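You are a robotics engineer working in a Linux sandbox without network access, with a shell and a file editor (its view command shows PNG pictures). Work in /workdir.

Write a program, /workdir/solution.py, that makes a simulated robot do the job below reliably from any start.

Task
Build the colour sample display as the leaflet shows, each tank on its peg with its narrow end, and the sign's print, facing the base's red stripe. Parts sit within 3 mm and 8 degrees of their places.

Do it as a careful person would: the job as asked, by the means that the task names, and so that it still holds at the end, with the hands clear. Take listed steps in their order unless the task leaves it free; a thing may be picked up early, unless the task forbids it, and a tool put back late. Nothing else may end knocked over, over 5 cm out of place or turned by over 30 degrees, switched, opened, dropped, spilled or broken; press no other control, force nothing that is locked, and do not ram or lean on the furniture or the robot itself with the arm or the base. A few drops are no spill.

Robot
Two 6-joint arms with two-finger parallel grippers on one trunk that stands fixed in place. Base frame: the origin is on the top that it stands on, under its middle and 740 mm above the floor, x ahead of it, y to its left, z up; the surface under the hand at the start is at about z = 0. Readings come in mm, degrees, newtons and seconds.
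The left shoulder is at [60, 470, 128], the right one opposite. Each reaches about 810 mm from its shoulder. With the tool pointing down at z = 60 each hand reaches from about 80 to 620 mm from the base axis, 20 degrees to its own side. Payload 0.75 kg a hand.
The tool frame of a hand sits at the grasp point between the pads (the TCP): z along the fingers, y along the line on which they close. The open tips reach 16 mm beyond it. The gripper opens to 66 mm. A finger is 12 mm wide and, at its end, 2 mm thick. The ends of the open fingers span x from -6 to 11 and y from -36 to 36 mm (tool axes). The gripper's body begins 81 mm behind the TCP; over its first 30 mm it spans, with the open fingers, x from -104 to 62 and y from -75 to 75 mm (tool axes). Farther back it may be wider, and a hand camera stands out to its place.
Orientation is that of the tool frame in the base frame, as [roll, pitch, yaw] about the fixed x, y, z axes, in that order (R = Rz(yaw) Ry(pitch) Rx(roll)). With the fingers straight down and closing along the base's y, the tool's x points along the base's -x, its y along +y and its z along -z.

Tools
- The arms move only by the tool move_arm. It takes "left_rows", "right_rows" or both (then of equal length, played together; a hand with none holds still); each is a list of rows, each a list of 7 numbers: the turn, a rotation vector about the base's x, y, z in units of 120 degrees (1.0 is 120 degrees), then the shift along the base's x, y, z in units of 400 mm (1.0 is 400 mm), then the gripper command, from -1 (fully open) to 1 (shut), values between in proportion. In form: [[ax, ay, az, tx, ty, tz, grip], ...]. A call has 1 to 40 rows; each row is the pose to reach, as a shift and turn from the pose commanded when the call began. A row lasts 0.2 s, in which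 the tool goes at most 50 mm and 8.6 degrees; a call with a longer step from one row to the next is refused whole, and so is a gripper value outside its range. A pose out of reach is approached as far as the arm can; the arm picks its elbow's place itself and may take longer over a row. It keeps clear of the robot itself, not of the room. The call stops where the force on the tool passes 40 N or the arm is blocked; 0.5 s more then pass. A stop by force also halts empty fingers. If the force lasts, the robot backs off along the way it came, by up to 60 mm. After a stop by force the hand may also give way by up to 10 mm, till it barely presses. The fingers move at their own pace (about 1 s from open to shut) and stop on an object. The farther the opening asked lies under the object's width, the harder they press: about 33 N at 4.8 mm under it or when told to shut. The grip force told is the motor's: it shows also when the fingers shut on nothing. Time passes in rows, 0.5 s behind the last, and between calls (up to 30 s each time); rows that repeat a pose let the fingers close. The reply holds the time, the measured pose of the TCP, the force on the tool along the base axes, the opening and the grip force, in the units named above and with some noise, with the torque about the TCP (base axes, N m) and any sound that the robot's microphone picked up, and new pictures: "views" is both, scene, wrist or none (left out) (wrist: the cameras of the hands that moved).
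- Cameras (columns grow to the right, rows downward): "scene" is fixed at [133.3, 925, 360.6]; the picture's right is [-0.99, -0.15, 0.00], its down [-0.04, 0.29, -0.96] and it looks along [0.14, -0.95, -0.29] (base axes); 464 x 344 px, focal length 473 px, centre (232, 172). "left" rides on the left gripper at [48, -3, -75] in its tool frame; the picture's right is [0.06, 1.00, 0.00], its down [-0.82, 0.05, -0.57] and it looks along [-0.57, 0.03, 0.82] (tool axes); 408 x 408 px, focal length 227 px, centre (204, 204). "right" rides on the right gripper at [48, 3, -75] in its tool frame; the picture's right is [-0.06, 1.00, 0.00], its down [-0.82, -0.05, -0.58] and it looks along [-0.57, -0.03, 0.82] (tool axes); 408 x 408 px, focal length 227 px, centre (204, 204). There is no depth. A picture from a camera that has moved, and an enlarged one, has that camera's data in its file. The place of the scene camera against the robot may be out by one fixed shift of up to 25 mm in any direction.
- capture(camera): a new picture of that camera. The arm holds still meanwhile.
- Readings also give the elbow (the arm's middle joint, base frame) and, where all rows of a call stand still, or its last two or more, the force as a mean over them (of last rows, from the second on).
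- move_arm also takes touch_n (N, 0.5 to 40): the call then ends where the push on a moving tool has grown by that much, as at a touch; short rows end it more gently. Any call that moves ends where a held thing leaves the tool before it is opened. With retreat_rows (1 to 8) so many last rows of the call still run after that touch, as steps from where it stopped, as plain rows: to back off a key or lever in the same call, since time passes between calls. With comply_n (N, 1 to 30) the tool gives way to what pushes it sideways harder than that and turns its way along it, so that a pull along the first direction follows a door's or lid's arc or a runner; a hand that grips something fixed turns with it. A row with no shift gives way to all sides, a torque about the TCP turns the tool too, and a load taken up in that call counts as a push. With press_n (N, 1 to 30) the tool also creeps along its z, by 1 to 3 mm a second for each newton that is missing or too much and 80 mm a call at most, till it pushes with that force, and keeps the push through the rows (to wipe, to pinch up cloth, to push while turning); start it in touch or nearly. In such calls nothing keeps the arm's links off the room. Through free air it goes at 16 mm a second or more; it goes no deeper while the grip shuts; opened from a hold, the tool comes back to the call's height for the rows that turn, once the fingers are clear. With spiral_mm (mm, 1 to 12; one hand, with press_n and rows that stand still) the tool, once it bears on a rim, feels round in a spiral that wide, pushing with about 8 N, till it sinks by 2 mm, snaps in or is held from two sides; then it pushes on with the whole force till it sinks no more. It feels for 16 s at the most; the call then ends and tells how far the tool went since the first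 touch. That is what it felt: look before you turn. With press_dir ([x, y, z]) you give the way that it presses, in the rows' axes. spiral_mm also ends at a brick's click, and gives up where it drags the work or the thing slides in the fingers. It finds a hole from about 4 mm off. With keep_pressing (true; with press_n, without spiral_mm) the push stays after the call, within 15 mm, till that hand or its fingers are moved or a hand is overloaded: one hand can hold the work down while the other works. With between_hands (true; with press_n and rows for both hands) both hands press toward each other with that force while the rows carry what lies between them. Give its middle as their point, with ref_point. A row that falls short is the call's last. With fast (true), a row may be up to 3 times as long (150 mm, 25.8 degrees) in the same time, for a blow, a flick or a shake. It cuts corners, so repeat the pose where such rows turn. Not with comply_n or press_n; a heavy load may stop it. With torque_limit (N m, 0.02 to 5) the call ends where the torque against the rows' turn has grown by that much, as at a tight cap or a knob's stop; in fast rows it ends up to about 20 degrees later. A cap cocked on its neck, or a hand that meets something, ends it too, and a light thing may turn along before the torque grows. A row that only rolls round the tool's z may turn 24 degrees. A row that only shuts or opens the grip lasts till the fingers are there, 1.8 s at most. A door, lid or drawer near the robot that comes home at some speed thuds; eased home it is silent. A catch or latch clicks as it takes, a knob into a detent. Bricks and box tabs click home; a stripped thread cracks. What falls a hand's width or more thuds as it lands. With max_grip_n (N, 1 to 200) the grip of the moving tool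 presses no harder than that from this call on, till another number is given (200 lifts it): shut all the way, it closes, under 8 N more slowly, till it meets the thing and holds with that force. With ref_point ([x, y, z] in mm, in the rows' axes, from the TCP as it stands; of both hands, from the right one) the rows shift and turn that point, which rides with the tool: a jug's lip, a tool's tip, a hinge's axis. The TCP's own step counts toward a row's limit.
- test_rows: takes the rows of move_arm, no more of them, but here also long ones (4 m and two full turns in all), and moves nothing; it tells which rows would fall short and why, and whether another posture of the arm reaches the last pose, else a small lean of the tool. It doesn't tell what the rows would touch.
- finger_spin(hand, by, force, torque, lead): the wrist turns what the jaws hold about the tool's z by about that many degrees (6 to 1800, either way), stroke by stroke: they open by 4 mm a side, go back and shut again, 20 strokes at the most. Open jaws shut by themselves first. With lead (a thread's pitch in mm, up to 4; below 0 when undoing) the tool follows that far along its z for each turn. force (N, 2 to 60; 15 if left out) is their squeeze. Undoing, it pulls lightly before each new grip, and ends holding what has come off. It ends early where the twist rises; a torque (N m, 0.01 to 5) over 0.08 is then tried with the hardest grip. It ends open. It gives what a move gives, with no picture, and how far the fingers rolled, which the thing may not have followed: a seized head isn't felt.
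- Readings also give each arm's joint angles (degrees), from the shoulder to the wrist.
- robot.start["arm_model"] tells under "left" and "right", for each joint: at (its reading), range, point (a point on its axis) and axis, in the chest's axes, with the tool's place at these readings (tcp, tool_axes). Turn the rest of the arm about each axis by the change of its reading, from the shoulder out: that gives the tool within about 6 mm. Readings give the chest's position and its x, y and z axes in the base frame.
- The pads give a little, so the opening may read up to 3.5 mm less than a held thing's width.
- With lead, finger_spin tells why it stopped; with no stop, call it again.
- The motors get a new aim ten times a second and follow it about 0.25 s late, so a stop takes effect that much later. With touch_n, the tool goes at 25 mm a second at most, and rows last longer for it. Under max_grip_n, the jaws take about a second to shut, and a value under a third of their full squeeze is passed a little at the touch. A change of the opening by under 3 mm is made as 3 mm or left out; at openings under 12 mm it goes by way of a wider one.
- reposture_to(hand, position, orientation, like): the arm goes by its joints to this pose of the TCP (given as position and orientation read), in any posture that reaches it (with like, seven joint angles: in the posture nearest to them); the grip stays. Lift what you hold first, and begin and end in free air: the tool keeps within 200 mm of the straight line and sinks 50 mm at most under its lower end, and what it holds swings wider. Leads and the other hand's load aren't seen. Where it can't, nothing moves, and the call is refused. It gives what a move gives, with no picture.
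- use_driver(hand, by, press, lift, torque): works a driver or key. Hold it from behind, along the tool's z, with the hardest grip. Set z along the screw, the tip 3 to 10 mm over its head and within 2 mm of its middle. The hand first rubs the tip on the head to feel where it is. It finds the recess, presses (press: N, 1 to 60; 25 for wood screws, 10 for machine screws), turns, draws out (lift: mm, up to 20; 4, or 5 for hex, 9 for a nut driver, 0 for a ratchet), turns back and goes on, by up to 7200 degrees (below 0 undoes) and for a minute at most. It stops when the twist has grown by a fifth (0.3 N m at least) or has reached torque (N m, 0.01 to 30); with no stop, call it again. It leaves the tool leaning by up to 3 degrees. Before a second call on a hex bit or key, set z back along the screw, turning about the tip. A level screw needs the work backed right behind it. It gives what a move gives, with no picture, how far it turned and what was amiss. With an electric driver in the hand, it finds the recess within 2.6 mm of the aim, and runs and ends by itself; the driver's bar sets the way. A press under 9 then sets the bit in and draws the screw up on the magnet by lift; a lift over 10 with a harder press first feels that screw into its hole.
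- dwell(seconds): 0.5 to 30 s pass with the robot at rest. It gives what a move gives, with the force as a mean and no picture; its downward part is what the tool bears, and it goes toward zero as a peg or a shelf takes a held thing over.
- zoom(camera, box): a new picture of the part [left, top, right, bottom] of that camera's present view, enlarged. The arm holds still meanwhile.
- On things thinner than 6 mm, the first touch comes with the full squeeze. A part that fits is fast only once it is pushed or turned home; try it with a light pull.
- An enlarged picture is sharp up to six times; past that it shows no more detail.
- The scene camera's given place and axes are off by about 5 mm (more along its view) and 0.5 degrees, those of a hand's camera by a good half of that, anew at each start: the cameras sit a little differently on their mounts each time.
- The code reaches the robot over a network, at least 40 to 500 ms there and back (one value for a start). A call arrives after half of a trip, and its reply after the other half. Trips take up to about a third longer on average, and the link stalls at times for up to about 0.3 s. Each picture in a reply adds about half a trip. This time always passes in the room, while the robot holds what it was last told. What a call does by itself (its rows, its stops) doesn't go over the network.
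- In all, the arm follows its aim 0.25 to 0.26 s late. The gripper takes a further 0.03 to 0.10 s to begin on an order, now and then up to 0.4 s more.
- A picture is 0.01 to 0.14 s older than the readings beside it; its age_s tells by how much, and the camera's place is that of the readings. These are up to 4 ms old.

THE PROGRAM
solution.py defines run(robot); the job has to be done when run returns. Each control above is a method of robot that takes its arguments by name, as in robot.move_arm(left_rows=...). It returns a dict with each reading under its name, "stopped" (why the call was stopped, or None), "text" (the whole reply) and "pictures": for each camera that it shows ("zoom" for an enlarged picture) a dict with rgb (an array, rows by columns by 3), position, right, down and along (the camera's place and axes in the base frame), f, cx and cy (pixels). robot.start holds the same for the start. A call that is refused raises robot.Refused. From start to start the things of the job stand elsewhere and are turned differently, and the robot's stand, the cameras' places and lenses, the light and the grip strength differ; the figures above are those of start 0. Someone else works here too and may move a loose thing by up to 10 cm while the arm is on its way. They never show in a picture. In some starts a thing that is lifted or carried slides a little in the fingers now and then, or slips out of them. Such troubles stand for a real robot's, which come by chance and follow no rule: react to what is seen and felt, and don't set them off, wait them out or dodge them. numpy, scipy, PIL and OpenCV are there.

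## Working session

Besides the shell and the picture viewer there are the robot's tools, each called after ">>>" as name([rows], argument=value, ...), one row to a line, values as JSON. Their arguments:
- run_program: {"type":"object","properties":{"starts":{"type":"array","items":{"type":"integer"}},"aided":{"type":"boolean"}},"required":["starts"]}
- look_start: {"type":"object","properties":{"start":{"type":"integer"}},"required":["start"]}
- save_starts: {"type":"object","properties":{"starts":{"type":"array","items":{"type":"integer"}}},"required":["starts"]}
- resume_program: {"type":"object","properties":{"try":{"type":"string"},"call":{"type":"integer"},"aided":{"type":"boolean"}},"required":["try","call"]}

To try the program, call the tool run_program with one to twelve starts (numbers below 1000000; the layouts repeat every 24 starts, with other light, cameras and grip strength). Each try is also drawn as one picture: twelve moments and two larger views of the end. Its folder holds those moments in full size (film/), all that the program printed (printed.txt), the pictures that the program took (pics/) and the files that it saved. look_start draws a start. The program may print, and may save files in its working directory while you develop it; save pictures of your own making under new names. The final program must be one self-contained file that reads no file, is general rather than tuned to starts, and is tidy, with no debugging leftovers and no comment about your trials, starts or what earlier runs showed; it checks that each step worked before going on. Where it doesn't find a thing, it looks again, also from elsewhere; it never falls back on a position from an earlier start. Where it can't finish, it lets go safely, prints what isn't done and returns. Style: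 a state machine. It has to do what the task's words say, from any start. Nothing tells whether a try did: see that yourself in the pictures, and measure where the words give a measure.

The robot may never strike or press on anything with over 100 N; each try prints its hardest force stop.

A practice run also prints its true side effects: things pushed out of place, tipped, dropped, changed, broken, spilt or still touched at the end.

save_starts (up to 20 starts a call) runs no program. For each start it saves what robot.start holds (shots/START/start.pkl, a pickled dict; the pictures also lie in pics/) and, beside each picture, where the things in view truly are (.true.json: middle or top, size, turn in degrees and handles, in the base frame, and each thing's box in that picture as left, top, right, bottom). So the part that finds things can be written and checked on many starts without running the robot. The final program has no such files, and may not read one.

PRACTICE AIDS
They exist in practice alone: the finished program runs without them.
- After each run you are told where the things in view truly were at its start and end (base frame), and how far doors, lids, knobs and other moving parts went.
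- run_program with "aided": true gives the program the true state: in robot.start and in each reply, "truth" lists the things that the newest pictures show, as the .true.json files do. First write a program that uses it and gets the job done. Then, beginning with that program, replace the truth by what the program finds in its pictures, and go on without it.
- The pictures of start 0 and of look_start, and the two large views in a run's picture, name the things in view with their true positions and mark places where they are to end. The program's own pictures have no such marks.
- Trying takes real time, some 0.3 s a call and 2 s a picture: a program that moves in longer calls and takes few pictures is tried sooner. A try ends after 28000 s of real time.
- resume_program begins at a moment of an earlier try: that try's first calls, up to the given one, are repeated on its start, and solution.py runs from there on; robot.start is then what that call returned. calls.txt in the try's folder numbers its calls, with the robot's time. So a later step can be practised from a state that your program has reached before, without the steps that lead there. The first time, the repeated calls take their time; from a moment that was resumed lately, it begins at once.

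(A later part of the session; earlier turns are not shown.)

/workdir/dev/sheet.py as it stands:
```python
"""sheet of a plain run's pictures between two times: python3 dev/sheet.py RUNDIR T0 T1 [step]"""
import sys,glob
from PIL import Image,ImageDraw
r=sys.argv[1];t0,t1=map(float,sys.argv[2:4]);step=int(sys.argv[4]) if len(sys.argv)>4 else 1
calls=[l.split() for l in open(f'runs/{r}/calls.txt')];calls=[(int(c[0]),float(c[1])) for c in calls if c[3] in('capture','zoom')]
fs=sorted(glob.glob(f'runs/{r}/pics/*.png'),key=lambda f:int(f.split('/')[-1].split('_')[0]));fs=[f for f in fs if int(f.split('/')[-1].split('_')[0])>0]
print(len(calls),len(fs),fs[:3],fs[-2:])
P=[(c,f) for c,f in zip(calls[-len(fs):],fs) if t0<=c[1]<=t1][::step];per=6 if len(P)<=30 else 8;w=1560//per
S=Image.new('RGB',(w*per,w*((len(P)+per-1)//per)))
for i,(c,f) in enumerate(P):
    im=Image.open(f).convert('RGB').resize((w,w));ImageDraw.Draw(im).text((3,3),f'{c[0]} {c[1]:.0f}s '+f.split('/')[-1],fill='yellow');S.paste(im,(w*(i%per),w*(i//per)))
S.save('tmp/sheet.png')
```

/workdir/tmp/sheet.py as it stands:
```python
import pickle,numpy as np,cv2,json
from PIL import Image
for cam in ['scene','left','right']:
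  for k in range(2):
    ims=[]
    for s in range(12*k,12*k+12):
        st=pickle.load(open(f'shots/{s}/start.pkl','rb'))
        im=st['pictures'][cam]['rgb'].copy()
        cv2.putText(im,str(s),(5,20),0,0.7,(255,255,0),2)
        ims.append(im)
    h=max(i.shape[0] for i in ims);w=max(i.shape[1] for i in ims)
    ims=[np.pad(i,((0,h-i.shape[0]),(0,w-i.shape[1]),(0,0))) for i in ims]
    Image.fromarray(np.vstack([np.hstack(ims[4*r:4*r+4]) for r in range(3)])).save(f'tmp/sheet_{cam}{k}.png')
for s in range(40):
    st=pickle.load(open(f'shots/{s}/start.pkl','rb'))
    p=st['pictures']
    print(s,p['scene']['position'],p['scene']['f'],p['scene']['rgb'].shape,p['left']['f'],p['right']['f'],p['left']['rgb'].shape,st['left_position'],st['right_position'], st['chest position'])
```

View /workdir/tmp/lastA.png

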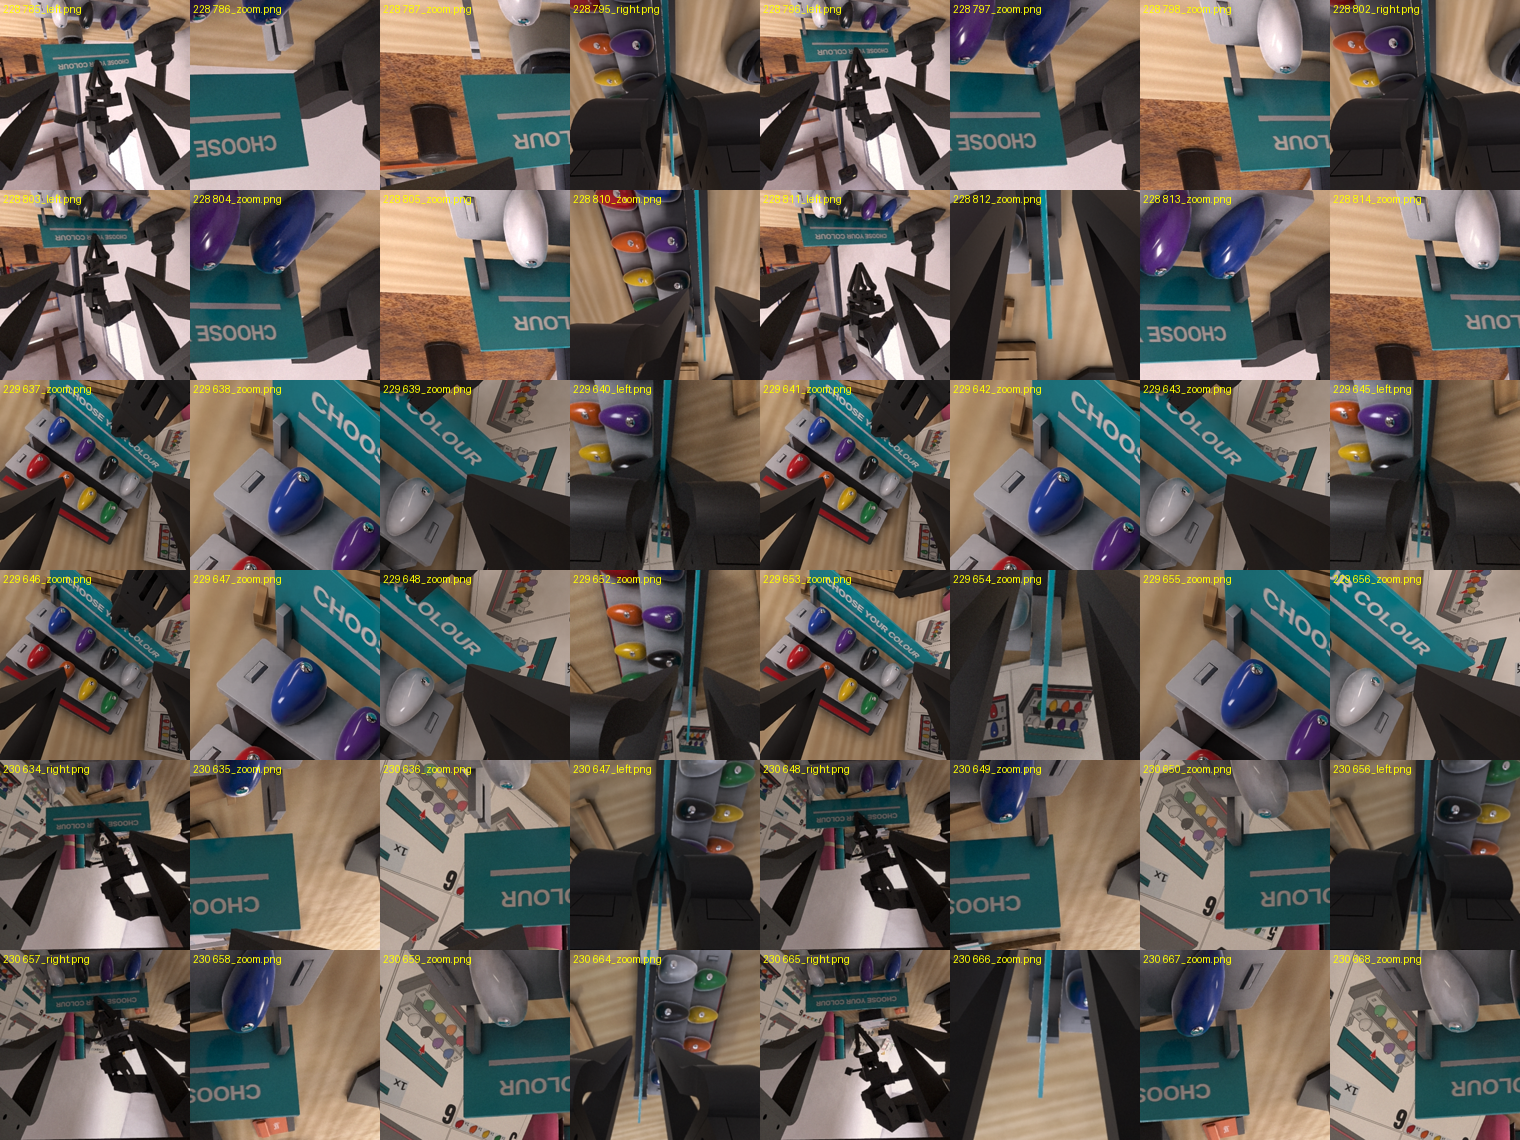

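View /workdir/tmp/lastB.png

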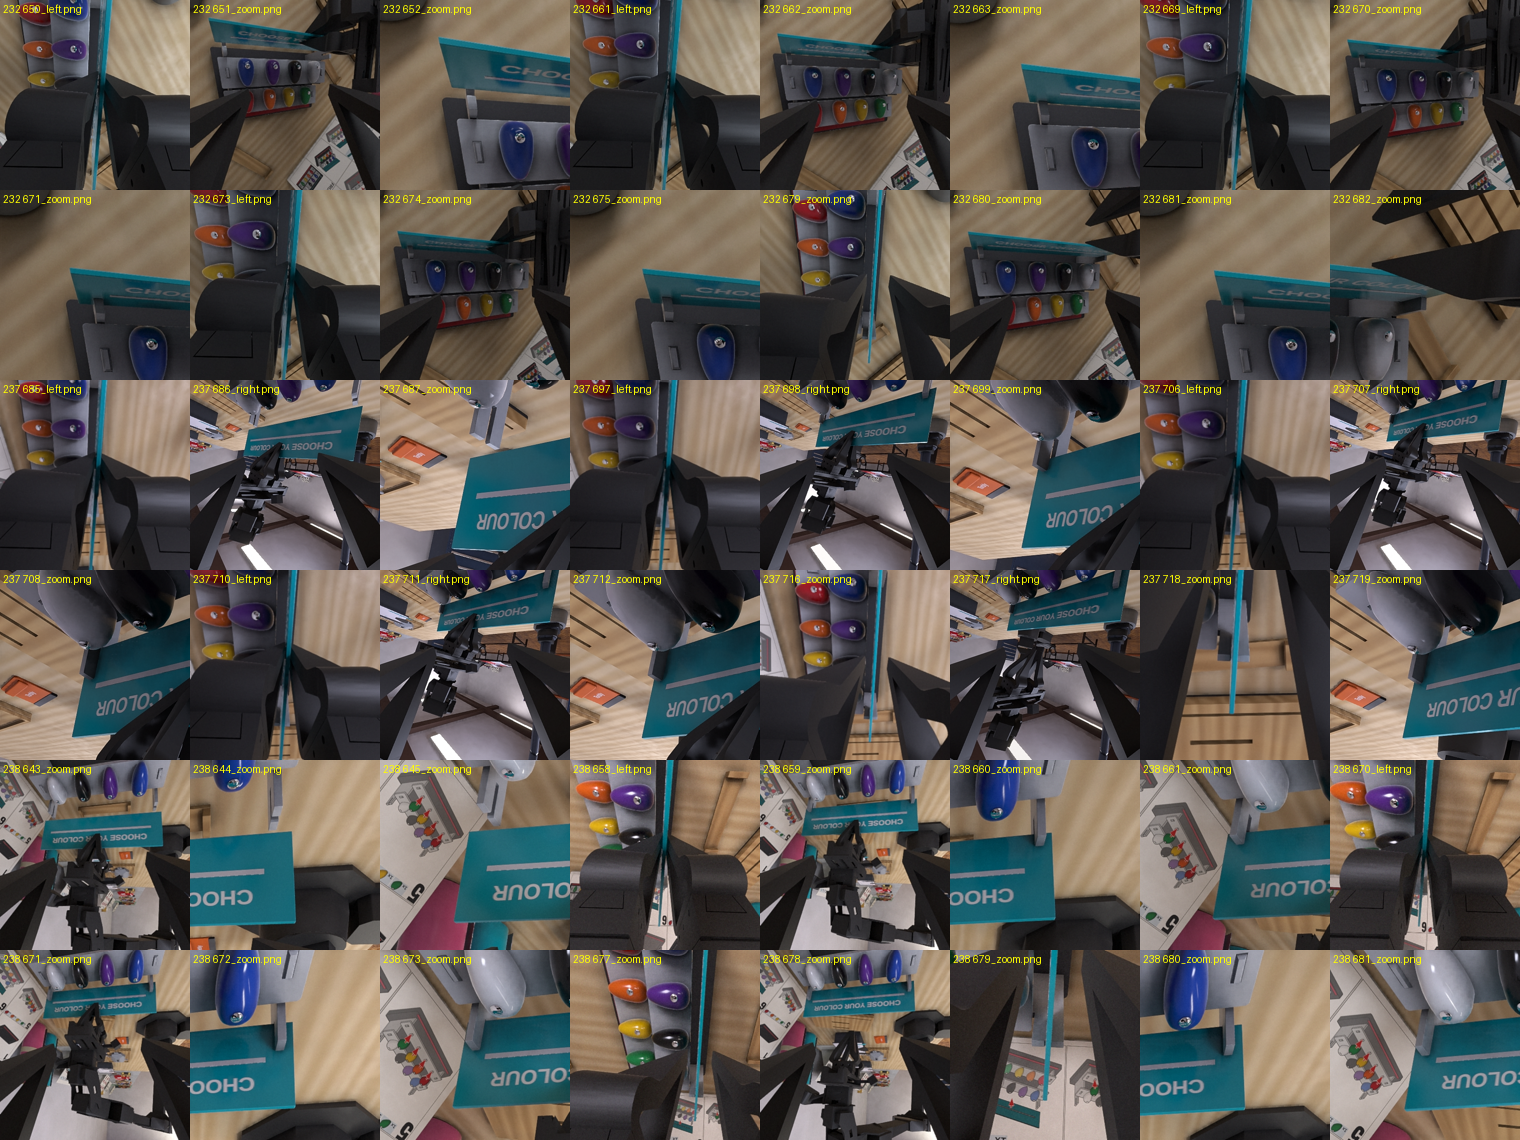

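View /workdir/runs/036_start237/film.png

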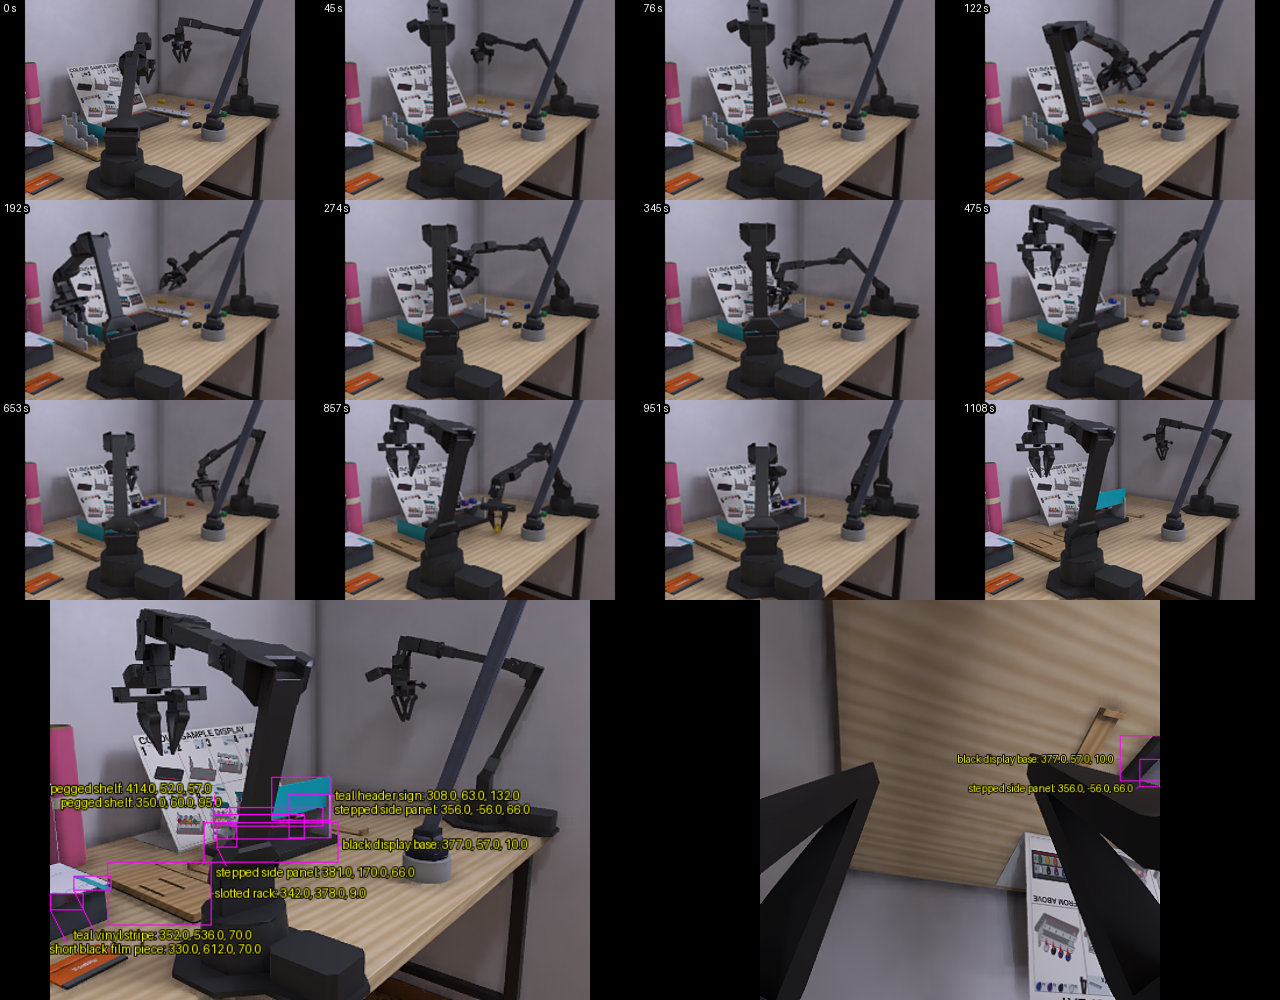

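```bash
cd /workdir && ls src && wc -l src/* && cat dev/r2.py && grep -n "slides" -r src && head -30 runs/036_start228/calls.txt
```

```text
a_geom.py
b_shapes.py
c_fit.py
d_arm.py
e_find.py
f_cell.py
g_calibrate.py
h_scout.py
i_plan.py
j_gauge.py
k_hands.py
l_builder.py
   124 src/a_geom.py
   215 src/b_shapes.py
   282 src/c_fit.py
   343 src/d_arm.py
   196 src/e_find.py
   203 src/f_cell.py
    71 src/g_calibrate.py
   305 src/h_scout.py
   276 src/i_plan.py
   152 src/j_gauge.py
   185 src/k_hands.py
   169 src/l_builder.py
  2521 total
"""shelf inspections and pre-pick looks of traced runs, from the right pose and from a slid one"""
from replay import *
import sys
rng=np.random.default_rng(1)
for run in sys.argv[1:]:
    R=Run(run);st=R.states;sc=Scout(R.cell)
    for k,nx in zip(st,st[1:]):
        if k[1] not in('find_part','pick') or k[3]['part'] not in(5,6) or nx[1]!='make_plan': continue
        ns=[n for n in R.views if k[2]<n<=nx[2]]
        if not ns: continue
        v=R.view(ns[-1]);c=R.cell;sh=c.things[k[3]['part']];T0=nx[3]['things'][k[3]['part']][0];out=[]
        sp=sh.kind.spread if k[1]=='find_part' else lambda T:.6*sh.kind.spread(T)
        for d in(0,rng.choice([-1,1])*rng.choice([54,rng.uniform(15,100)])):
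            t=time.time();r=sc.recognise(sh,v,[T0@pose(d*X)],sp)
            out.append(f'd{d:.0f}:'+(f'{norm(sh.T[:3,3]-T0[:3,3]):.0f}' if r else 'no')+f' ({time.time()-t:.1f}s)')
        print(run,k[1],*out,flush=True)
src/h_scout.py:153:            best = max([best] + fits(kind.slides(best.T)), key=lambda fit: fit.score + 15 * (fit is best))
src/e_find.py:73:    def slides(self, T):
src/e_find.py:94:    def slides(self, T):
1 3.2 s move_arm
2 3.6 s capture
3 6.2 s move_arm
4 6.5 s capture
5 9.7 s move_arm
6 9.9 s capture
7 13.0 s move_arm
8 13.2 s capture
9 16.8 s move_arm
10 17.1 s capture
11 20.8 s move_arm
12 21.1 s capture
13 24.3 s move_arm
14 24.6 s capture
15 31.2 s move_arm
16 31.4 s capture
17 34.4 s move_arm
18 34.7 s capture
19 37.4 s move_arm
20 37.6 s capture
21 42.2 s move_arm
22 42.5 s capture
23 47.2 s move_arm
24 47.4 s capture
25 56.1 s move_arm
26 59.8 s move_arm
27 60.0 s capture
28 65.5 s move_arm
29 65.7 s capture
30 69.3 s move_arm
```

```bash
cd /workdir && python3 dev/sheet.py 036_start237 880 1060 2
```

```text
149 149 ['runs/036_start237/pics/002_left.png', 'runs/036_start237/pics/005_left.png', 'runs/036_start237/pics/008_left.png'] ['runs/036_start237/pics/718_zoom.png', 'runs/036_start237/pics/719_zoom.png']
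```

View /workdir/tmp/sheet.png

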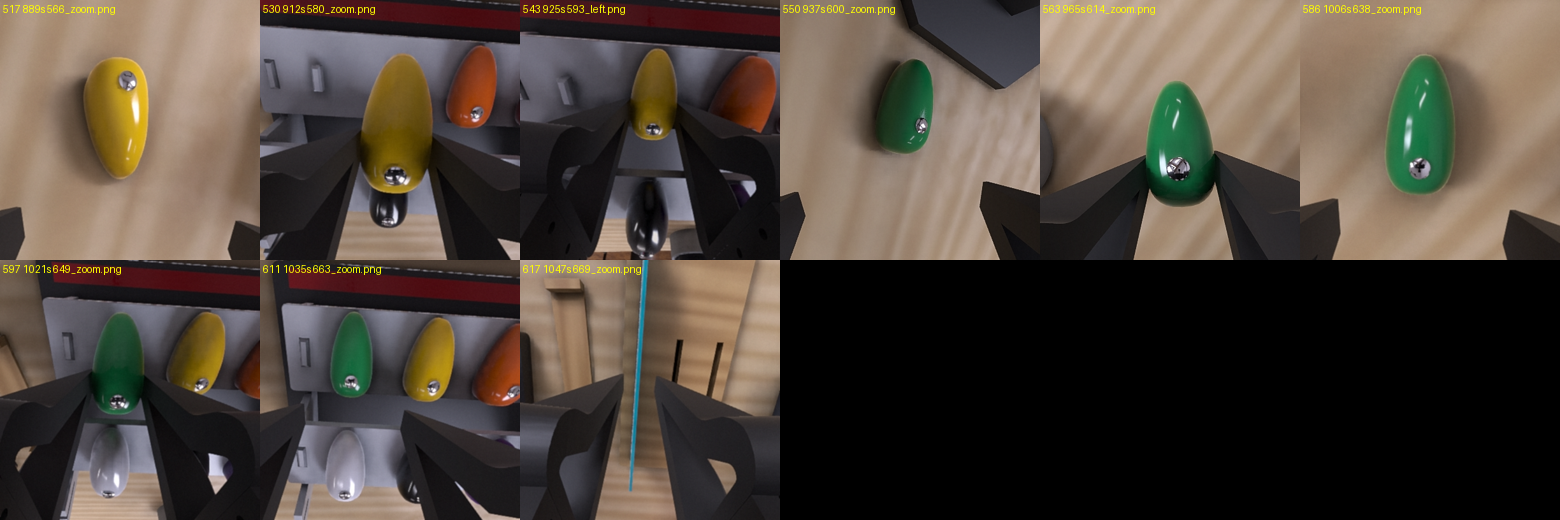

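```bash
cd /workdir && cat src/h_scout.py
```

```text
# ----------------------------------------------------------------------------------------------
# Scouting: surveying the table, and finding and measuring the things on it
# ----------------------------------------------------------------------------------------------
SPOTS = grid(np.arange(0, 800, 30), np.arange(-690, 470, 30), [15])
PRINTED_BAND = grid(range(-90, 91, 3), [0], range(38, 62, 3))


class Scout:
    """Takes the pictures of the table. views holds those of the survey. Once wary, it reckons with fallen things."""

    def __init__(self, cell):
        self.cell = cell
        self.views, self.plain, self.looked_last, self.wary = [], None, None, False

    def explore(self, arm, worth):
        """Looks over the spots that are worth most, and marks down those that were seen."""
        def seen(camera):
            ways = SPOTS - camera.eye
            ranges = np.linalg.norm(ways, axis=1)
            return camera.sees(SPOTS, 10) * np.clip(2.4 * -ways[:, 2] / ranges - 1.1, 0, 1) * (ranges < 650)

        cell = self.cell
        arm.set_opening(MAX_OPENING)
        worth *= cell.walls.shape.distances(apply(inv(cell.walls.T), SPOTS)) > -110 * (cell.rack.T is None)
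        if cell.leaflet.T is not None:
            worth *= LEAFLET.distances(apply(inv(cell.leaflet.T), SPOTS)) > 0
        near = worth * (np.linalg.norm(SPOTS - arm.shoulder, axis=1) < 720) + 1e-9
        qs = cell.viewpoints(arm, cell.rng.choice(SPOTS, 200, p=near / near.sum()), (330, 520), 70)
        view = cell.look_from_best(arm, qs, lambda camera: seen(camera) @ worth)
        if view is not None:
            worth *= 1 - 0.8 * seen(view) * unhidden(SPOTS + 15 * Z, view.eye, cell.bodies())
        return view

    def survey(self, arm, count):
        """Looks over the arm's own side of the table, and learns how its camera sees the wood."""
        worth = np.clip(1 - arm.side * SPOTS[:, 1] / 120, 0, 1)
        self.views += [view for view in (self.explore(arm, worth) for _ in range(count)) if view is not None]
        arm.wood = wood_tone([view for view in self.views if view.arm is arm] or [self.cell.look(arm)])

    # Calibrating
    def sight_base(self, view):
        """The base's fit in this one view, without any knowledge of its place; None if it doesn't show."""
        fits = []
        for contrast, T in hunt([view], KINDS[BASE], 'black', [], self.cell.rng)[:2]:
            for guess in (T, T @ HALF_TURN):
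                stripe = apply(guess, grid(range(-110, 111, 20), range(-95, -60, 4), [0]))
                if contrast > 0.3 and share_of(view, 'red', stripe) > 0.12:
                    fits.append(locate([view], BASE, guess, play(guess, (2.5, 2.5, 4), 9)))
        best = max(fits, key=lambda fit: fit.score, default=None)
        return best if best is not None and best.quality > 0.65 and best.found > 80 else None

    def first_sighting(self):
        """A calibration begun from the survey's sights of the base; None if there are none."""
        fits = {view: fit for view in self.views for fit in [self.sight_base(view)] if fit is not None}
        if not fits:
            return None
        calibration = Calibration(self.cell.arms, on_table(max(fits.values(), key=lambda fit: fit.score).T))
        for view, fit in fits.items():
            calibration.add(view, fit)
        calibration.solve()
        return calibration

    def sight_again(self, view, calibration):
        """Looks for the base where the calibration has it, and anywhere else if it doesn't show well there."""
        view.follow_calibration()
        spread = 1.3 * np.linalg.cholesky(calibration.doubt(view.arm, view.q[None])[0]).T
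        fits = [locate([view], BASE, calibration.base(), spread)]
        if fits[0].quality < 0.8 and view not in calibration.sightings:
            fits.append(self.sight_base(view))
        for fit in fits:
            if fit is not None and fit.quality > 0.65:
                calibration.add(view, fit)

    def calibrate(self, arm, calibration, count):
        """Adds sightings from the postures that tell most, till so many agree. False if they won't."""
        def worth(camera):
            covariance = expected_covariance(camera, BASE, base, []) + SIGHTING_NOISE
            whole = camera.sees(apply(base, KINDS[BASE].inside)).mean()
            return whole * np.linalg.slogdet(np.eye(6) + np.linalg.solve(covariance, doubts[bytes(camera.q)]))[1]

        for turn in range(1, 3 * count):
            base = calibration.base()
            qs = self.cell.viewpoints(arm, base[None, :3, 3], (235, 380), 60)
            doubts = dict(zip(map(bytes, qs), calibration.doubt(arm, qs))) if len(qs) else {}
            view = self.cell.look_from_best(arm, qs, worth)
            if view is not None:
                self.sight_again(view, calibration)
                calibration.solve()
            if turn % 4 == 0:
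                for view in [view for view in calibration.sightings if view.arm is arm]:
                    self.sight_again(view, calibration)
                calibration.solve()
            if turn >= count and calibration.agreement(arm) >= count:
                return True
        return False

    # What the survey shows
    def measure_walls(self):
        """Puts the walls where the table's wood ends."""
        def end(ends, lines):
            for reach, points in zip(ends, lines):
                wood = np.concatenate([colour_at(view, 'wood', points) for view in self.views])
                if wood.sum() < 0.5 * len(wood) + 2:
                    break
            return reach

        xs, ys = np.arange(740, 801, 10), np.arange(-585, -700, -10)
        self.cell.walls.T = pose((end(xs, [grid([x], range(-560, -380, 15), [0]) for x in xs]) - 5,
                                  end(ys, [grid(range(200, 700, 30), [y], [0]) for y in ys]) + 5, 0))

    def bare(self, points):
        """Which of these points are over plain wood."""
        size = np.ptp(TABLE, axis=0) // 5
        if self.plain is None:
            squares = grid(*(np.arange(low, high, 5) + 2.5 for low, high in TABLE.T), [0])
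            votes = np.zeros(len(squares))
            for view in self.views:
                seen = np.flatnonzero(view.sees(squares) & (unit(view.eye - squares)[:, 2] > 0.65))
                seen = seen[unhidden(squares[seen] + Z, view.eye, self.cell.bodies())]
                u, v = view.project(squares[seen]).round().astype(int).T
                smooth = view.edge_distances()[1][:, v, u].min(0) > 8
                votes[seen] += np.where(coloured(view, 'wood')[v, u] & smooth, 1, -2)
            self.plain = cv2.erode((votes > 0).reshape(size).astype(np.uint8), np.ones((3, 3), np.uint8))
        i, j = np.moveaxis(np.clip((points[..., :2] - TABLE[0]) // 5, 0, size - 1).astype(int), -1, 0)
        return self.plain[i, j] > 0

    # Finding things
    def identify(self, thing, views, decoys=()):
        """The likeliest pose at which the views show the thing's colour in its shape, or None."""
        cell, kind, fits = self.cell, thing.kind, []
        bodies = cell.bodies(thing)
        finds = hunt(views, kind, thing.colour, cell.known(thing) + list(decoys), cell.rng)
        for contrast, T in finds[:4]:
            if contrast > max(0.15, 0.6 * finds[0][0]) and not any(quality > 0.68 for _, quality, _ in fits):
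                clearest = sorted(views, key=lambda view: -clarity(view, kind, T, bodies))[:3]
                for guess in kind.ways_round(T):
                    fit = locate(clearest, kind.shape, guess, kind.spread(guess), bodies, 0.68)
                    fits.append((contrast, fit.quality - sunk(kind, fit.T, bodies), fit.T))
        fits = [(contrast + quality, T) for contrast, quality, T in fits
                if quality > 0.45 or self.wary and contrast > 0.5]
        return max(fits, key=lambda fit: fit[0], default=(0, None))[1]

    def recognise(self, thing, view, guesses, spread, fallen=False):
        """Whether the view shows the thing at about one of the guesses. If so, its pose is brought up to date."""
        def fits(poses):
            return [locate([view], thing.shape, T, spread(T), bodies, 0.75) for T in poses]

        kind, bodies = thing.kind, self.cell.bodies(thing)
        best = max(fits(guesses), key=lambda fit: fit.score)
        if 0.5 < best.quality < 0.88:
            best = max([best] + fits(kind.slides(best.T)), key=lambda fit: fit.score + 15 * (fit is best))
        for _ in range(2 * fallen):
            if best.quality > kind.sure or not shows_colour(view, thing, best.T, bodies):
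                break
            before, best = best, max([best] + fits(kind.upsets(best.T)), key=kind.merit)
            if best is before:
                break
        least = 0.67 if fallen and thing.shape in (PANEL, SHELF, SIGN) else 0.55
        if best.quality < least or best.found < 20 or not shows_colour(view, thing, best.T, bodies):
            return False
        thing.T = best.T
        return True

    def look_closely(self, arm, thing):
        """A view from where the arm's camera best shows how the thing lies, or None if it can't get there."""
        def worth(camera):
            share = (camera.sees(inside) & unhidden(inside, camera.eye, bodies)).mean()
            return share ** 2 / (0.7 + pose_error(camera, shape, T, bodies, apply(T, shape.box)))

        cell, (shape, T) = self.cell, thing.body
        inside, bodies, size = apply(T, thing.kind.inside), cell.bodies(thing), norm(shape.box[0] - shape.middle)
        arm.set_opening(MAX_OPENING)
        qs = cell.viewpoints(arm, apply(T, [shape.middle]), (150 + 0.5 * size, 350 + 0.5 * size), 40)
        return cell.look_from_best(arm, qs, worth, round_about(thing, 25))

    def inspect(self, thing):
        """A close look at where the thing should be. Returns whether it is there, and the arm that looked."""
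        for arm in self.cell.free_arms(apply(thing.T, thing.shape.middle)):
            view = self.look_closely(arm, thing)
            if view is not None:
                self.looked_last = arm
                there = self.recognise(thing, view, thing.kind.ways_round(thing.T), thing.kind.spread, self.wary)
                if there and thing.shape is SIGN:
                    thing.T = print_side_right(view, thing.T)
                return there, arm
        return False, None

    def find(self, thing):
        """Makes sure where the thing is: looks where it was, else round there, else all over the table."""
        cell, misses, decoys = self.cell, [], {}
        worth = np.ones(len(SPOTS))
        for T in (thing.T, thing.near):
            if T is not None:
                worth += 10 * np.exp(-(np.linalg.norm((SPOTS - T[:3, 3])[:, :2], axis=1) / 170) ** 2)
        for turn in range(20):
            view = None
            if thing.T is not None:
                there, arm = self.inspect(thing)
                if there:
                    return True
                middle = apply(thing.T, thing.shape.middle)
                if any(norm(middle - miss) < 35 for miss in misses):
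                    decoys[turn] = Thing('decoy', thing.shape, 'printed', thing.T)
                misses += [middle] * (turn > 0)
                thing.T, view = None, arm and cell.look(arm)
            if view is None:
                spot = cell.rng.choice(SPOTS, p=worth ** 2 / (worth ** 2).sum())
                view = self.explore(cell.free_arms(spot)[0], worth)
            if view is not None:
                thing.T = self.identify(thing, [view], [decoys[since] for since in decoys if since > turn - 7])
        thing.T = None
        return False

    def find_leaflet(self):
        """Finds the leaflet in the survey, to which views are added if need be. Till then, the arms keep well off."""
        for arm in 2 * self.cell.arms:
            self.cell.leaflet.T = self.identify(self.cell.leaflet, self.views)
            if self.cell.leaflet.T is not None:
                break
            self.survey(arm, 2)

    def find_rack(self):
        """Finds the rack by the parts that stand in it."""
        cell, racked = self.cell, self.cell.racked.items()
        stock = Thing('stock', Group([(part.shape, P) for part, P in racked]), 'teal', cell.rack.T)
        stock.kind = stock_kind(stock.shape)
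        for thing in [cell.rack, *cell.racked]:
            thing.T = None
        if stock.T is None:
            stock.T = self.identify(stock, self.views)
        cell.rack.T = stock.T
        if self.find(stock):
            for part, P in racked:
                part.T = stock.T @ P
        cell.rack.T = stock.T
        return stock.T is not None


def on_table(T):
    """The base's pose T, set level on the table."""
    return pose(T[:3, 3] * (1, 1, 0) + BASE_TOP * Z, rz(yaw_of(T)))


def round_about(thing, margin):
    shape, T = thing.body
    return apply(T, shape.box + margin * np.sign(shape.box - shape.middle))


def clarity(camera, kind, T, bodies):
    """How much of the shape the camera has in view, and how near and how squarely."""
    points = apply(T, kind.inside)
    way = camera.eye - points.mean(0)
    share = (camera.sees(points) & unhidden(points, camera.eye, bodies)).mean()
    return share ** 2 * way[2] / norm(way) ** 2


def sunk(kind, T, bodies):
    """The share of the shape that would be inside the table or the bodies."""
    points = apply(T, kind.inside)
    return (np.min([points[:, 2]] + [shape.distances(apply(inv(P), points)) for shape, P in bodies], 0) < -2.5).mean()


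def colour_at(view, colour, points):
    """For those of the points that are in view, whether they have this colour."""
    u, v = view.project(points[view.sees(points)]).round().astype(int).T
    return coloured(view, colour)[v, u]


def share_of(view, colour, points):
    marks = colour_at(view, colour, points)
    return marks.sum() / (len(marks) + 1)


def shows_colour(view, thing, T, bodies):
    """Whether the thing's colour is there. The shade of flat parts goes with the angle, and the sign's hue as well."""
    points = apply(T, thing.kind.inside)
    points = points[view.sees(points)]
    marks = unhidden(points, view.eye, bodies)
    if thing.shape in (TANK, PANEL, SHELF):
        marks &= colour_at(view, thing.colour if thing.shape is TANK else 'grey', points)
    return marks.sum() > 0.35 * (len(marks) + 1)


def print_side_right(view, T):
    """The sign's pose T, turned round if the face in view belies where its print is."""
    way = unit(view.eye - T[:3, 3]) @ -T[:3, 1]
    band = colour_at(view, 'teal', apply(T, PRINTED_BAND))
    if abs(way) > 0.3 and len(band) > 150 and (band.mean() > 0.97 if way > 0 else band.mean() < 0.8):
        return T @ HALF_TURN
    return T


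def expected_covariance(camera, shape, T, others):
    """How well a picture from this camera would give the shape's pose."""
    points, normals = outline(camera, shape, T, others, 6)
    J = np.einsum('ni,nij->nj', normals, camera.jacobian(apply(T, points), T[:3, 3]))
    return np.linalg.inv(J.T @ J + 0.01 * np.eye(6))


def pose_error(camera, shape, T, others, points, axes=np.eye(3)):
    """By about how many mm along the axes a picture from this camera would misplace these points of the shape."""
    J = np.concatenate([np.cross(points[:, None] - T[:3, 3], axes) * RAD, np.tile(axes, (len(points), 1, 1))], 2)
    return np.sqrt(np.einsum('nij,jk,nik', J, expected_covariance(camera, shape, T, others), J) / len(points))
```

```bash
cd /workdir && cat src/e_find.py src/l_builder.py
```

```text
# ----------------------------------------------------------------------------------------------
# Finding things by their colour. Hues are log(red/green) and log(blue/green), relative to the table's wood.
# ----------------------------------------------------------------------------------------------
HUES = {'wood': (0.02, -0.03), 'grey': (-0.15, 0.27), 'blue': (-0.40, 0.80), 'purple': (0.25, 0.85),
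        'red': (0.85, 0.33), 'orange': (0.52, -0.38), 'yellow': (0.05, -0.85), 'green': (-0.78, -0.17),
        'teal': (-0.90, 0.32)}
SHADES = {'black': (-9, -0.35), 'white': (-0.3, 9), 'pale': (-0.6, 9)}


def tones(rgb):
    logs = np.log(cv2.GaussianBlur(rgb.astype(np.float32), (0, 0), 1) + 8)
    return np.dstack([logs[..., 0] - logs[..., 1], logs[..., 2] - logs[..., 1], logs.mean(2)])


def wood_tone(views):
    """How the table looks to the camera that took these views."""
    pixels = np.vstack([tones(view.rgb)[::3, ::3][view.blind[::3, ::3] == 0] for view in views])
    wood = np.median(pixels[abs(pixels[:, 0] - pixels[:, 1] - 0.55) < 0.33], axis=0)
    for _ in range(3):
        wood = np.median(pixels[np.linalg.norm(pixels[:, :2] - wood[:2], axis=1) < 0.12], axis=0)
    return wood


def coloured(view, colour):
    """The view's pixels of that colour."""
    if view.hues is None:
        tone = tones(view.rgb) - view.arm.wood
        hues = np.array(list(HUES.values()), np.float32)
        likeness = np.clip(tone[..., :2], (-0.9, -0.75), 0.9) @ hues.T - (hues ** 2).sum(1) / 2
        view.hues, view.shade = likeness.argmax(2).astype(np.uint8), tone[..., 2]
    if colour == 'printed':
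        return ~coloured(view, 'wood')
    if colour in SHADES:
        return coloured(view, 'grey') & (view.shade > SHADES[colour][0]) & (view.shade < SHADES[colour][1])
    return view.hues == list(HUES).index(colour)


def lying(shape, *turns):
    """The poses in which the shape, so turned, rests on the table with its middle over the origin."""
    return [pose(-R @ shape.middle * (1, 1, 0) - (shape.corners @ R[2]).min() * Z, R) for R in turns]


def probes(shape, section, step, count=40):
    """Points on the shape and just round it, in the plane of its broadest section."""
    steps = np.arange(-70, 71) * step
    points = apply(section, grid(steps, steps, [0]))
    solid = (shape.distances(points) < 0).reshape(len(steps), -1).astype(np.uint8)
    order = np.random.default_rng(0).permutation(len(points))
    inward, outward = (cv2.distanceTransform(mask, cv2.DIST_L2, 3).ravel()[order] for mask in (solid, 1 - solid))
    points = points[order]
    return (np.vstack([points[inward > 3.5][:15], points[(inward > 1.5) & (inward < 3.5)][:count - 15]]),
            points[(outward > 2) & (outward < 4.5)][:count])


class Kind:
    """How a shape is found: its probes, the poses in which it may rest, and how far off a find may be."""
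    sure, area, yaws = 0.86, TABLE, (-180, 180)

    def __init__(self, shape, inside_and_around, rests, turn, shift, two_ways=False):
        self.shape, (self.inside, self.around), self.rests = shape, inside_and_around, np.array(rests)
        self.turn, self.shift, self.two_ways = np.broadcast_to(turn, 3), np.broadcast_to(shift, 3), two_ways

    def spread(self, T):
        return play(T, self.turn, self.shift, pose(apply(T, self.shape.middle), level(T)))

    def ways_round(self, T):
        """T, and T turned round if the colour's patch doesn't tell the two apart."""
        middle = pose(apply(T, self.inside.mean(0)))
        return [T, middle @ HALF_TURN @ inv(middle) @ T][:1 + self.two_ways]

    def slides(self, T):
        """Poses to which the shape may have been moved and yet fit T fairly well."""
        return []

    def upsets(self, T):
        """Other ways up in which the shape may lie about there after a fall."""
        return []

    def merit(self, fit):
        return fit.score


class LeafletKind(Kind):
    """The leaflet stands at the far side of the table and faces the robot."""
    area, yaws = np.array([(400, -300), (800, 300)]), (-110, -70)


class ShelfKind(Kind):
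    """A shelf looks much alike all along. Its plain underside fits the pegged face too, so both ways up are tried."""
    sure = np.inf

    def slides(self, T):
        return [T @ pose(side * shift * X) for shift in range(18, 109, 18) for side in (-1, 1)]

    def upsets(self, T):
        return [T @ pose(-6 * Z, rx(180))]

    def merit(self, fit):
        return fit.score + 40 * (tilt_of(fit.T) < 90)


class TankKind(Kind):
    """A tank is hunted as if it stood. It may also lie on its side or its back, with its narrow end dipping."""

    def spread(self, T):
        if tilt_of(T) < 45:
            return super().spread(T)
        return play(T, (4, 10, 12), (4, 4, 0.8), pose(apply(T, TANK.middle), level(T)))

    def upsets(self, T):
        rests = lying(TANK, np.eye(3), *(rx(8) @ ry(side * roll) for roll in (102, 132, 165) for side in (-1, 1)))
        return [P @ rest for P in self.ways_round(pose(apply(T, TANK.middle) * (1, 1, 0), level(T))) for rest in rests]

    def merit(self, fit):
        return fit.quality + 0.04 * (tilt_of(fit.T) < 45)


def hunt(views, kind, colour, things, rng):
    """Poses at which the kind covers pixels of the colour and no more, as (contrast, pose)."""
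    area, maps = kind.area, []
    for view in views:
        mine = coloured(view, colour)
        hidden = view.mask([solid for thing in things for solid in thing.solids()])
        alike = view.mask([solid for thing in things for solid in thing.solids(colour)])
        unknown = (view.blind | cv2.dilate(alike, np.ones((5, 5), np.uint8)) | hidden & ~mine) > 0
        mine = cv2.morphologyEx((mine & ~unknown).astype(np.uint8), cv2.MORPH_OPEN, np.ones((2, 2), np.uint8))
        pixels = np.argwhere(mine)[:, ::-1]
        spots, rays = view.on_plane(pixels, 20), unit(view.rays(pixels))
        rays = rays[((spots[:, :2] > area[0]) & (spots[:, :2] < area[1])).all(1) & (rays[:, 2] < -0.5)]
        if len(rays) > 12:
            layers = cv2.GaussianBlur(np.dstack([mine, ~unknown]).astype(np.float32), (0, 0), 1.2)
            layers[[0, -1]] = layers[:, [0, -1]] = 0
            maps.append((view, layers, np.c_[np.broadcast_to(view.eye, rays.shape), rays]))
    if not maps:
        return []
    seeds = np.vstack([seeds for _, _, seeds in maps])

    def contrast(poses):
        points = apply(poses, np.vstack([kind.inside, kind.around])).astype(np.float32)
        sums = 0
        for view, layers, _ in maps:
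            local = (points - view.eye.astype(np.float32)) @ view.T[:3, :3].astype(np.float32)
            scale = np.float32(view.f) / np.maximum(local[..., 2], 1)
            u, v = (local[..., k] * scale + np.float32(view.centre[k]) for k in range(2))
            sums = sums + cv2.remap(layers, u, v, cv2.INTER_LINEAR)
        inside, around = (part.mean(1) for part in np.split(sums, [len(kind.inside)], 1))
        return inside[:, 0] / (inside[:, 1] + 0.25) - around[:, 0] / (around[:, 1] + 0.05)

    def leaders(poses, count):
        poses = poses[((poses[:, :2, 3] > area[0]) & (poses[:, :2, 3] < area[1])).all(1)]
        poses, chosen = poses[np.argsort(-contrast(poses))] if len(poses) else poses, []
        while len(poses) and len(chosen) < count:
            chosen.append(poses[0])
            alike = (poses[:, :3, :3] * poses[0, :3, :3]).sum((1, 2)) > 1 + 2 * np.cos(30 * RAD)
            poses = poses[~alike | (np.linalg.norm(poses[:, :3, 3] - poses[0, :3, 3], axis=1) > 0.4 * size)]
        return np.array(chosen).reshape(-1, 4, 4)

    count, size, middle = 4000, norm(kind.shape.box[0] - kind.shape.middle), pose(kind.shape.middle)
    poses = pose(R=rz(rng.uniform(*kind.yaws, count))) @ rng.choice(kind.rests, count)
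    points = np.einsum('nij,nj->ni', poses[:, :3], np.c_[rng.choice(kind.inside, count), np.ones(count)])
    eyes, rays = np.split(rng.choice(seeds, count), 2, 1)
    poses = shifted(poses, eyes + rays * (points - eyes)[:, 2:] / rays[:, 2:] - points)
    reach = np.r_[[6 * kind.turn[:2].min()] * 2, 60, size, size, 4 * kind.shift[2]]
    for step in np.geomspace(0.3, 0.02, 10):
        best = leaders(poses, 12)
        poses = np.repeat(best @ middle, 50, 0)
        jitter = step * reach * rng.standard_normal((len(poses), 6)) * rng.random((len(poses), 1))
        poses = np.vstack([best, nudge(poses, jitter) @ inv(middle)])
    poses = leaders(poses, 6)
    return list(zip(contrast(poses), poses)) if len(poses) else []


def on_leaflet(xs, ups):
    return apply(pose((0, 1, 2), rx(55)), grid(xs, ups, [0]))


def stock_kind(shape):
    """The parts in the rack are found together, by the sign's colour."""
    return Kind(shape, [apply(IN_RACK[2], points) for points in probes(SIGN, pose(R=rx(90)), 2.5)],
                [pose(RACK_TOP * Z)], (0.5, 0.5, 2), (6, 6, 1), True)


STRIPE = rectangle(0, -78.6, 0.5, 129, 6)
KINDS = {kind.shape: kind for kind in (
    Kind(BASE, probes(BASE, pose(-5 * Z), 3), [pose(BASE_TOP * Z)], (0.2, 0.2, 3), (6, 6, 0.7), True),
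    LeafletKind(LEAFLET, (on_leaflet((-198, -180, -90, 0, 90, 180, 198), (12, 35, 80, 150)), np.vstack([
        on_leaflet((-226, 226), (0, 15, 30, 50, 75)), grid(range(-200, 201, 40), [-13], [0])])),
        [pose((0, -95, 0))], (0.5, 0.2, 4), (12, 9, 1.5)),
    ShelfKind(SHELF, probes(SHELF, pose(-3 * Z), 2.5),
              [pose(6 * Z), pose(22 * Z), pose(15 * Z, ry(5)), pose(20 * Z, rx(17))], (7, 3, 2), (5, 4, 4)),
    Kind(PANEL, probes(PANEL, pose(R=ry(90)), 2, 120), lying(PANEL, *ry([-90, -78, 78, 90]))
         + [shifted(T, RACK_TOP * Z) for T in lying(PANEL, *ry([-90, -57, -38, -22, 22, 38, 57, 90]))], 6, 6),
    Kind(SIGN, probes(SIGN, pose(R=rx(90)), 2), lying(SIGN, rx(90), rx(-90)), 3, 4),
    TankKind(TANK, probes(TANK, pose(11 * Z), 1.6), [np.eye(4)], (0.3, 0.3, 10), (4, 4, 0.25), True))}


# ----------------------------------------------------------------------------------------------
# The job, as a state machine: each state is a method that returns the next one
# ----------------------------------------------------------------------------------------------
SURVEY_VIEWS, SIGHTINGS, MAX_SETBACKS = 6, 8, 12


class Builder:
    def __init__(self, robot):
        self.cell = Cell(robot)
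        self.scout = Scout(self.cell)
        self.planner = Planner(self.cell, self.scout)
        self.hands = Hands(self.cell, self.scout, self.planner)
        self.part = self.plan = None
        self.setbacks, self.abandoned = collections.Counter(), {}

    def run(self):
        state = self.survey
        while state is not None:
            try:
                state = state()
            except Setback as setback:
                state = self.recover(setback)

    # Getting ready
    def survey(self):
        for arm in self.cell.arms:
            self.scout.survey(arm, SURVEY_VIEWS)
        return self.calibrate

    def calibrate(self):
        cell, scout = self.cell, self.scout
        calibration = scout.first_sighting()
        if calibration is None or not all(scout.calibrate(arm, calibration, SIGHTINGS) for arm in cell.arms[::-1]):
            raise Setback('the base was not seen well enough')
        cell.base.T = calibration.base()
        for view in scout.views:
            view.follow_calibration()
        return self.take_stock

    def take_stock(self):
        cell, scout = self.cell, self.scout
        scout.measure_walls()
        scout.find_leaflet()
        self.find_rack()
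        for part in cell.shelves + sorted(cell.tanks, key=lambda tank: tank.colour in SHADES):
            part.T = scout.identify(part, scout.views)
        return self.choose_part

    def find_rack(self):
        if not self.scout.find_rack():
            raise Setback('the rack was not found')
        return self.find_part

    # One part after the other, in the leaflet's order
    def choose_part(self):
        cell = self.cell
        frame_stands = not any(part in self.abandoned for part in cell.panels + cell.shelves)
        self.plan = None
        self.part = next((part for part in cell.parts if not part.seated and part not in self.abandoned), None)
        return self.find_part if self.part is not None and frame_stands else self.finish

    def find_part(self):
        part, cell = self.part, self.cell
        if part in cell.racked and self.setbacks[part] < 4:
            if part.T is None or not self.scout.inspect(part)[0]:
                raise RackMoved('it is not in the rack')
        elif not self.scout.find(part):
            self.setbacks[part] += MAX_SETBACKS // 3
            raise Setback('it was not found')
        found, place = part.T, cell.base.T @ part.place
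        if norm(found[:3, 3] - place[:3, 3]) < 5:
            if self.hands.gauge.confirm(part, [self.scout.looked_last]):
                return self.choose_part
            part.T = found
        return self.make_plan

    def find_display(self):
        base, stood = self.cell.base, self.cell.base.T
        self.cell.move_display(on_table(base.T) if self.scout.find(base) else stood)
        return self.find_part if self.part.holder is None else self.make_plan

    def make_plan(self):
        self.plan = self.planner.plan(self.part)
        if self.plan is None:
            self.setbacks[self.part] += 1
            raise Setback('there is no way to take it to its place')
        if self.part.holder is None:
            return self.pick
        return self.hand_over if self.plan.taker else self.seat if self.plan.rest is None else self.relay

    def pick(self):
        self.hands.pick(self.part, self.plan.hold)
        return self.make_plan

    def hand_over(self):
        self.hands.hand_over(self.part, self.plan.goal, self.plan.taker)
        return self.make_plan

    def relay(self):
        self.hands.set_down(self.part, self.plan.goal)
        self.part.T = self.plan.rest
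        self.setbacks[self.part] += 1
        if self.setbacks[self.part] > MAX_SETBACKS:
            raise Setback('it does not come to lie so that it can be fitted')
        return self.find_part

    def seat(self):
        self.hands.seat(self.part, self.plan.goal)
        return self.choose_part

    # When a step fails
    def recover(self, setback):
        """Frees the hands from their close work, and picks the state in which to go on."""
        part = self.part
        self.setbacks[part] += MAX_SETBACKS // 3 if isinstance(setback, Bump) else 1
        self.scout.wary = True
        if self.plan is not None:
            self.planner.failed.append((part, self.plan.hold))
            self.plan = None
        for arm in self.cell.arms:
            try:
                if arm.part is not None and not arm.grips(arm.hold.width):
                    self.hands.let_go(arm)
                    if part.holder is None:
                        part.near, part.T = part.T, self.cell.landing(part)
                elif arm.part is None and arm.grip == 1:
                    arm.set_opening(opening_for(arm.opening + 5))
                self.hands.withdraw(arm)
            except Setback:
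                self.setbacks[part] += 1
        if self.setbacks[part] > MAX_SETBACKS:
            self.abandoned[part] = str(setback)
            return self.finish if part is None else self.put_aside
        if part is None:
            return self.survey if self.cell.base.T is None else self.take_stock
        if isinstance(setback, DisplayMoved):
            return self.find_display
        if isinstance(setback, RackMoved):
            return self.find_rack
        if isinstance(setback, BadHold) and part.holder is not None and part.shape in (TANK, SHELF):
            return self.put_aside
        return self.find_part if part.holder is None else self.make_plan

    def put_aside(self):
        """Puts a part that can't be placed as it is held back where it came from, or on the table."""
        part = self.part
        if part.holder is not None and self.setbacks[part] < 2 * MAX_SETBACKS:
            spot = self.planner.resting_place(part)
            if spot is not None:
                self.hands.set_down(part, spot)
        return self.choose_part if part.holder is None else self.finish if part in self.abandoned else self.make_plan

    def finish(self):
        for arm in self.cell.arms:
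            try:
                self.cell.travel(arm, PARKED)
            except Setback as setback:
                print(f'The {arm.name} arm was not parked: {setback}.')
            if arm.part is not None:
                print(f'The {arm.name} hand keeps hold of the {arm.part.name}, as there is no safe spot to leave it.')
        for part in self.cell.parts:
            if not part.seated:
                print(f'Not done: {part.name}, {self.abandoned.get(part, "as an earlier step is not done")}.')


def run(robot):
    Builder(robot).run()
```

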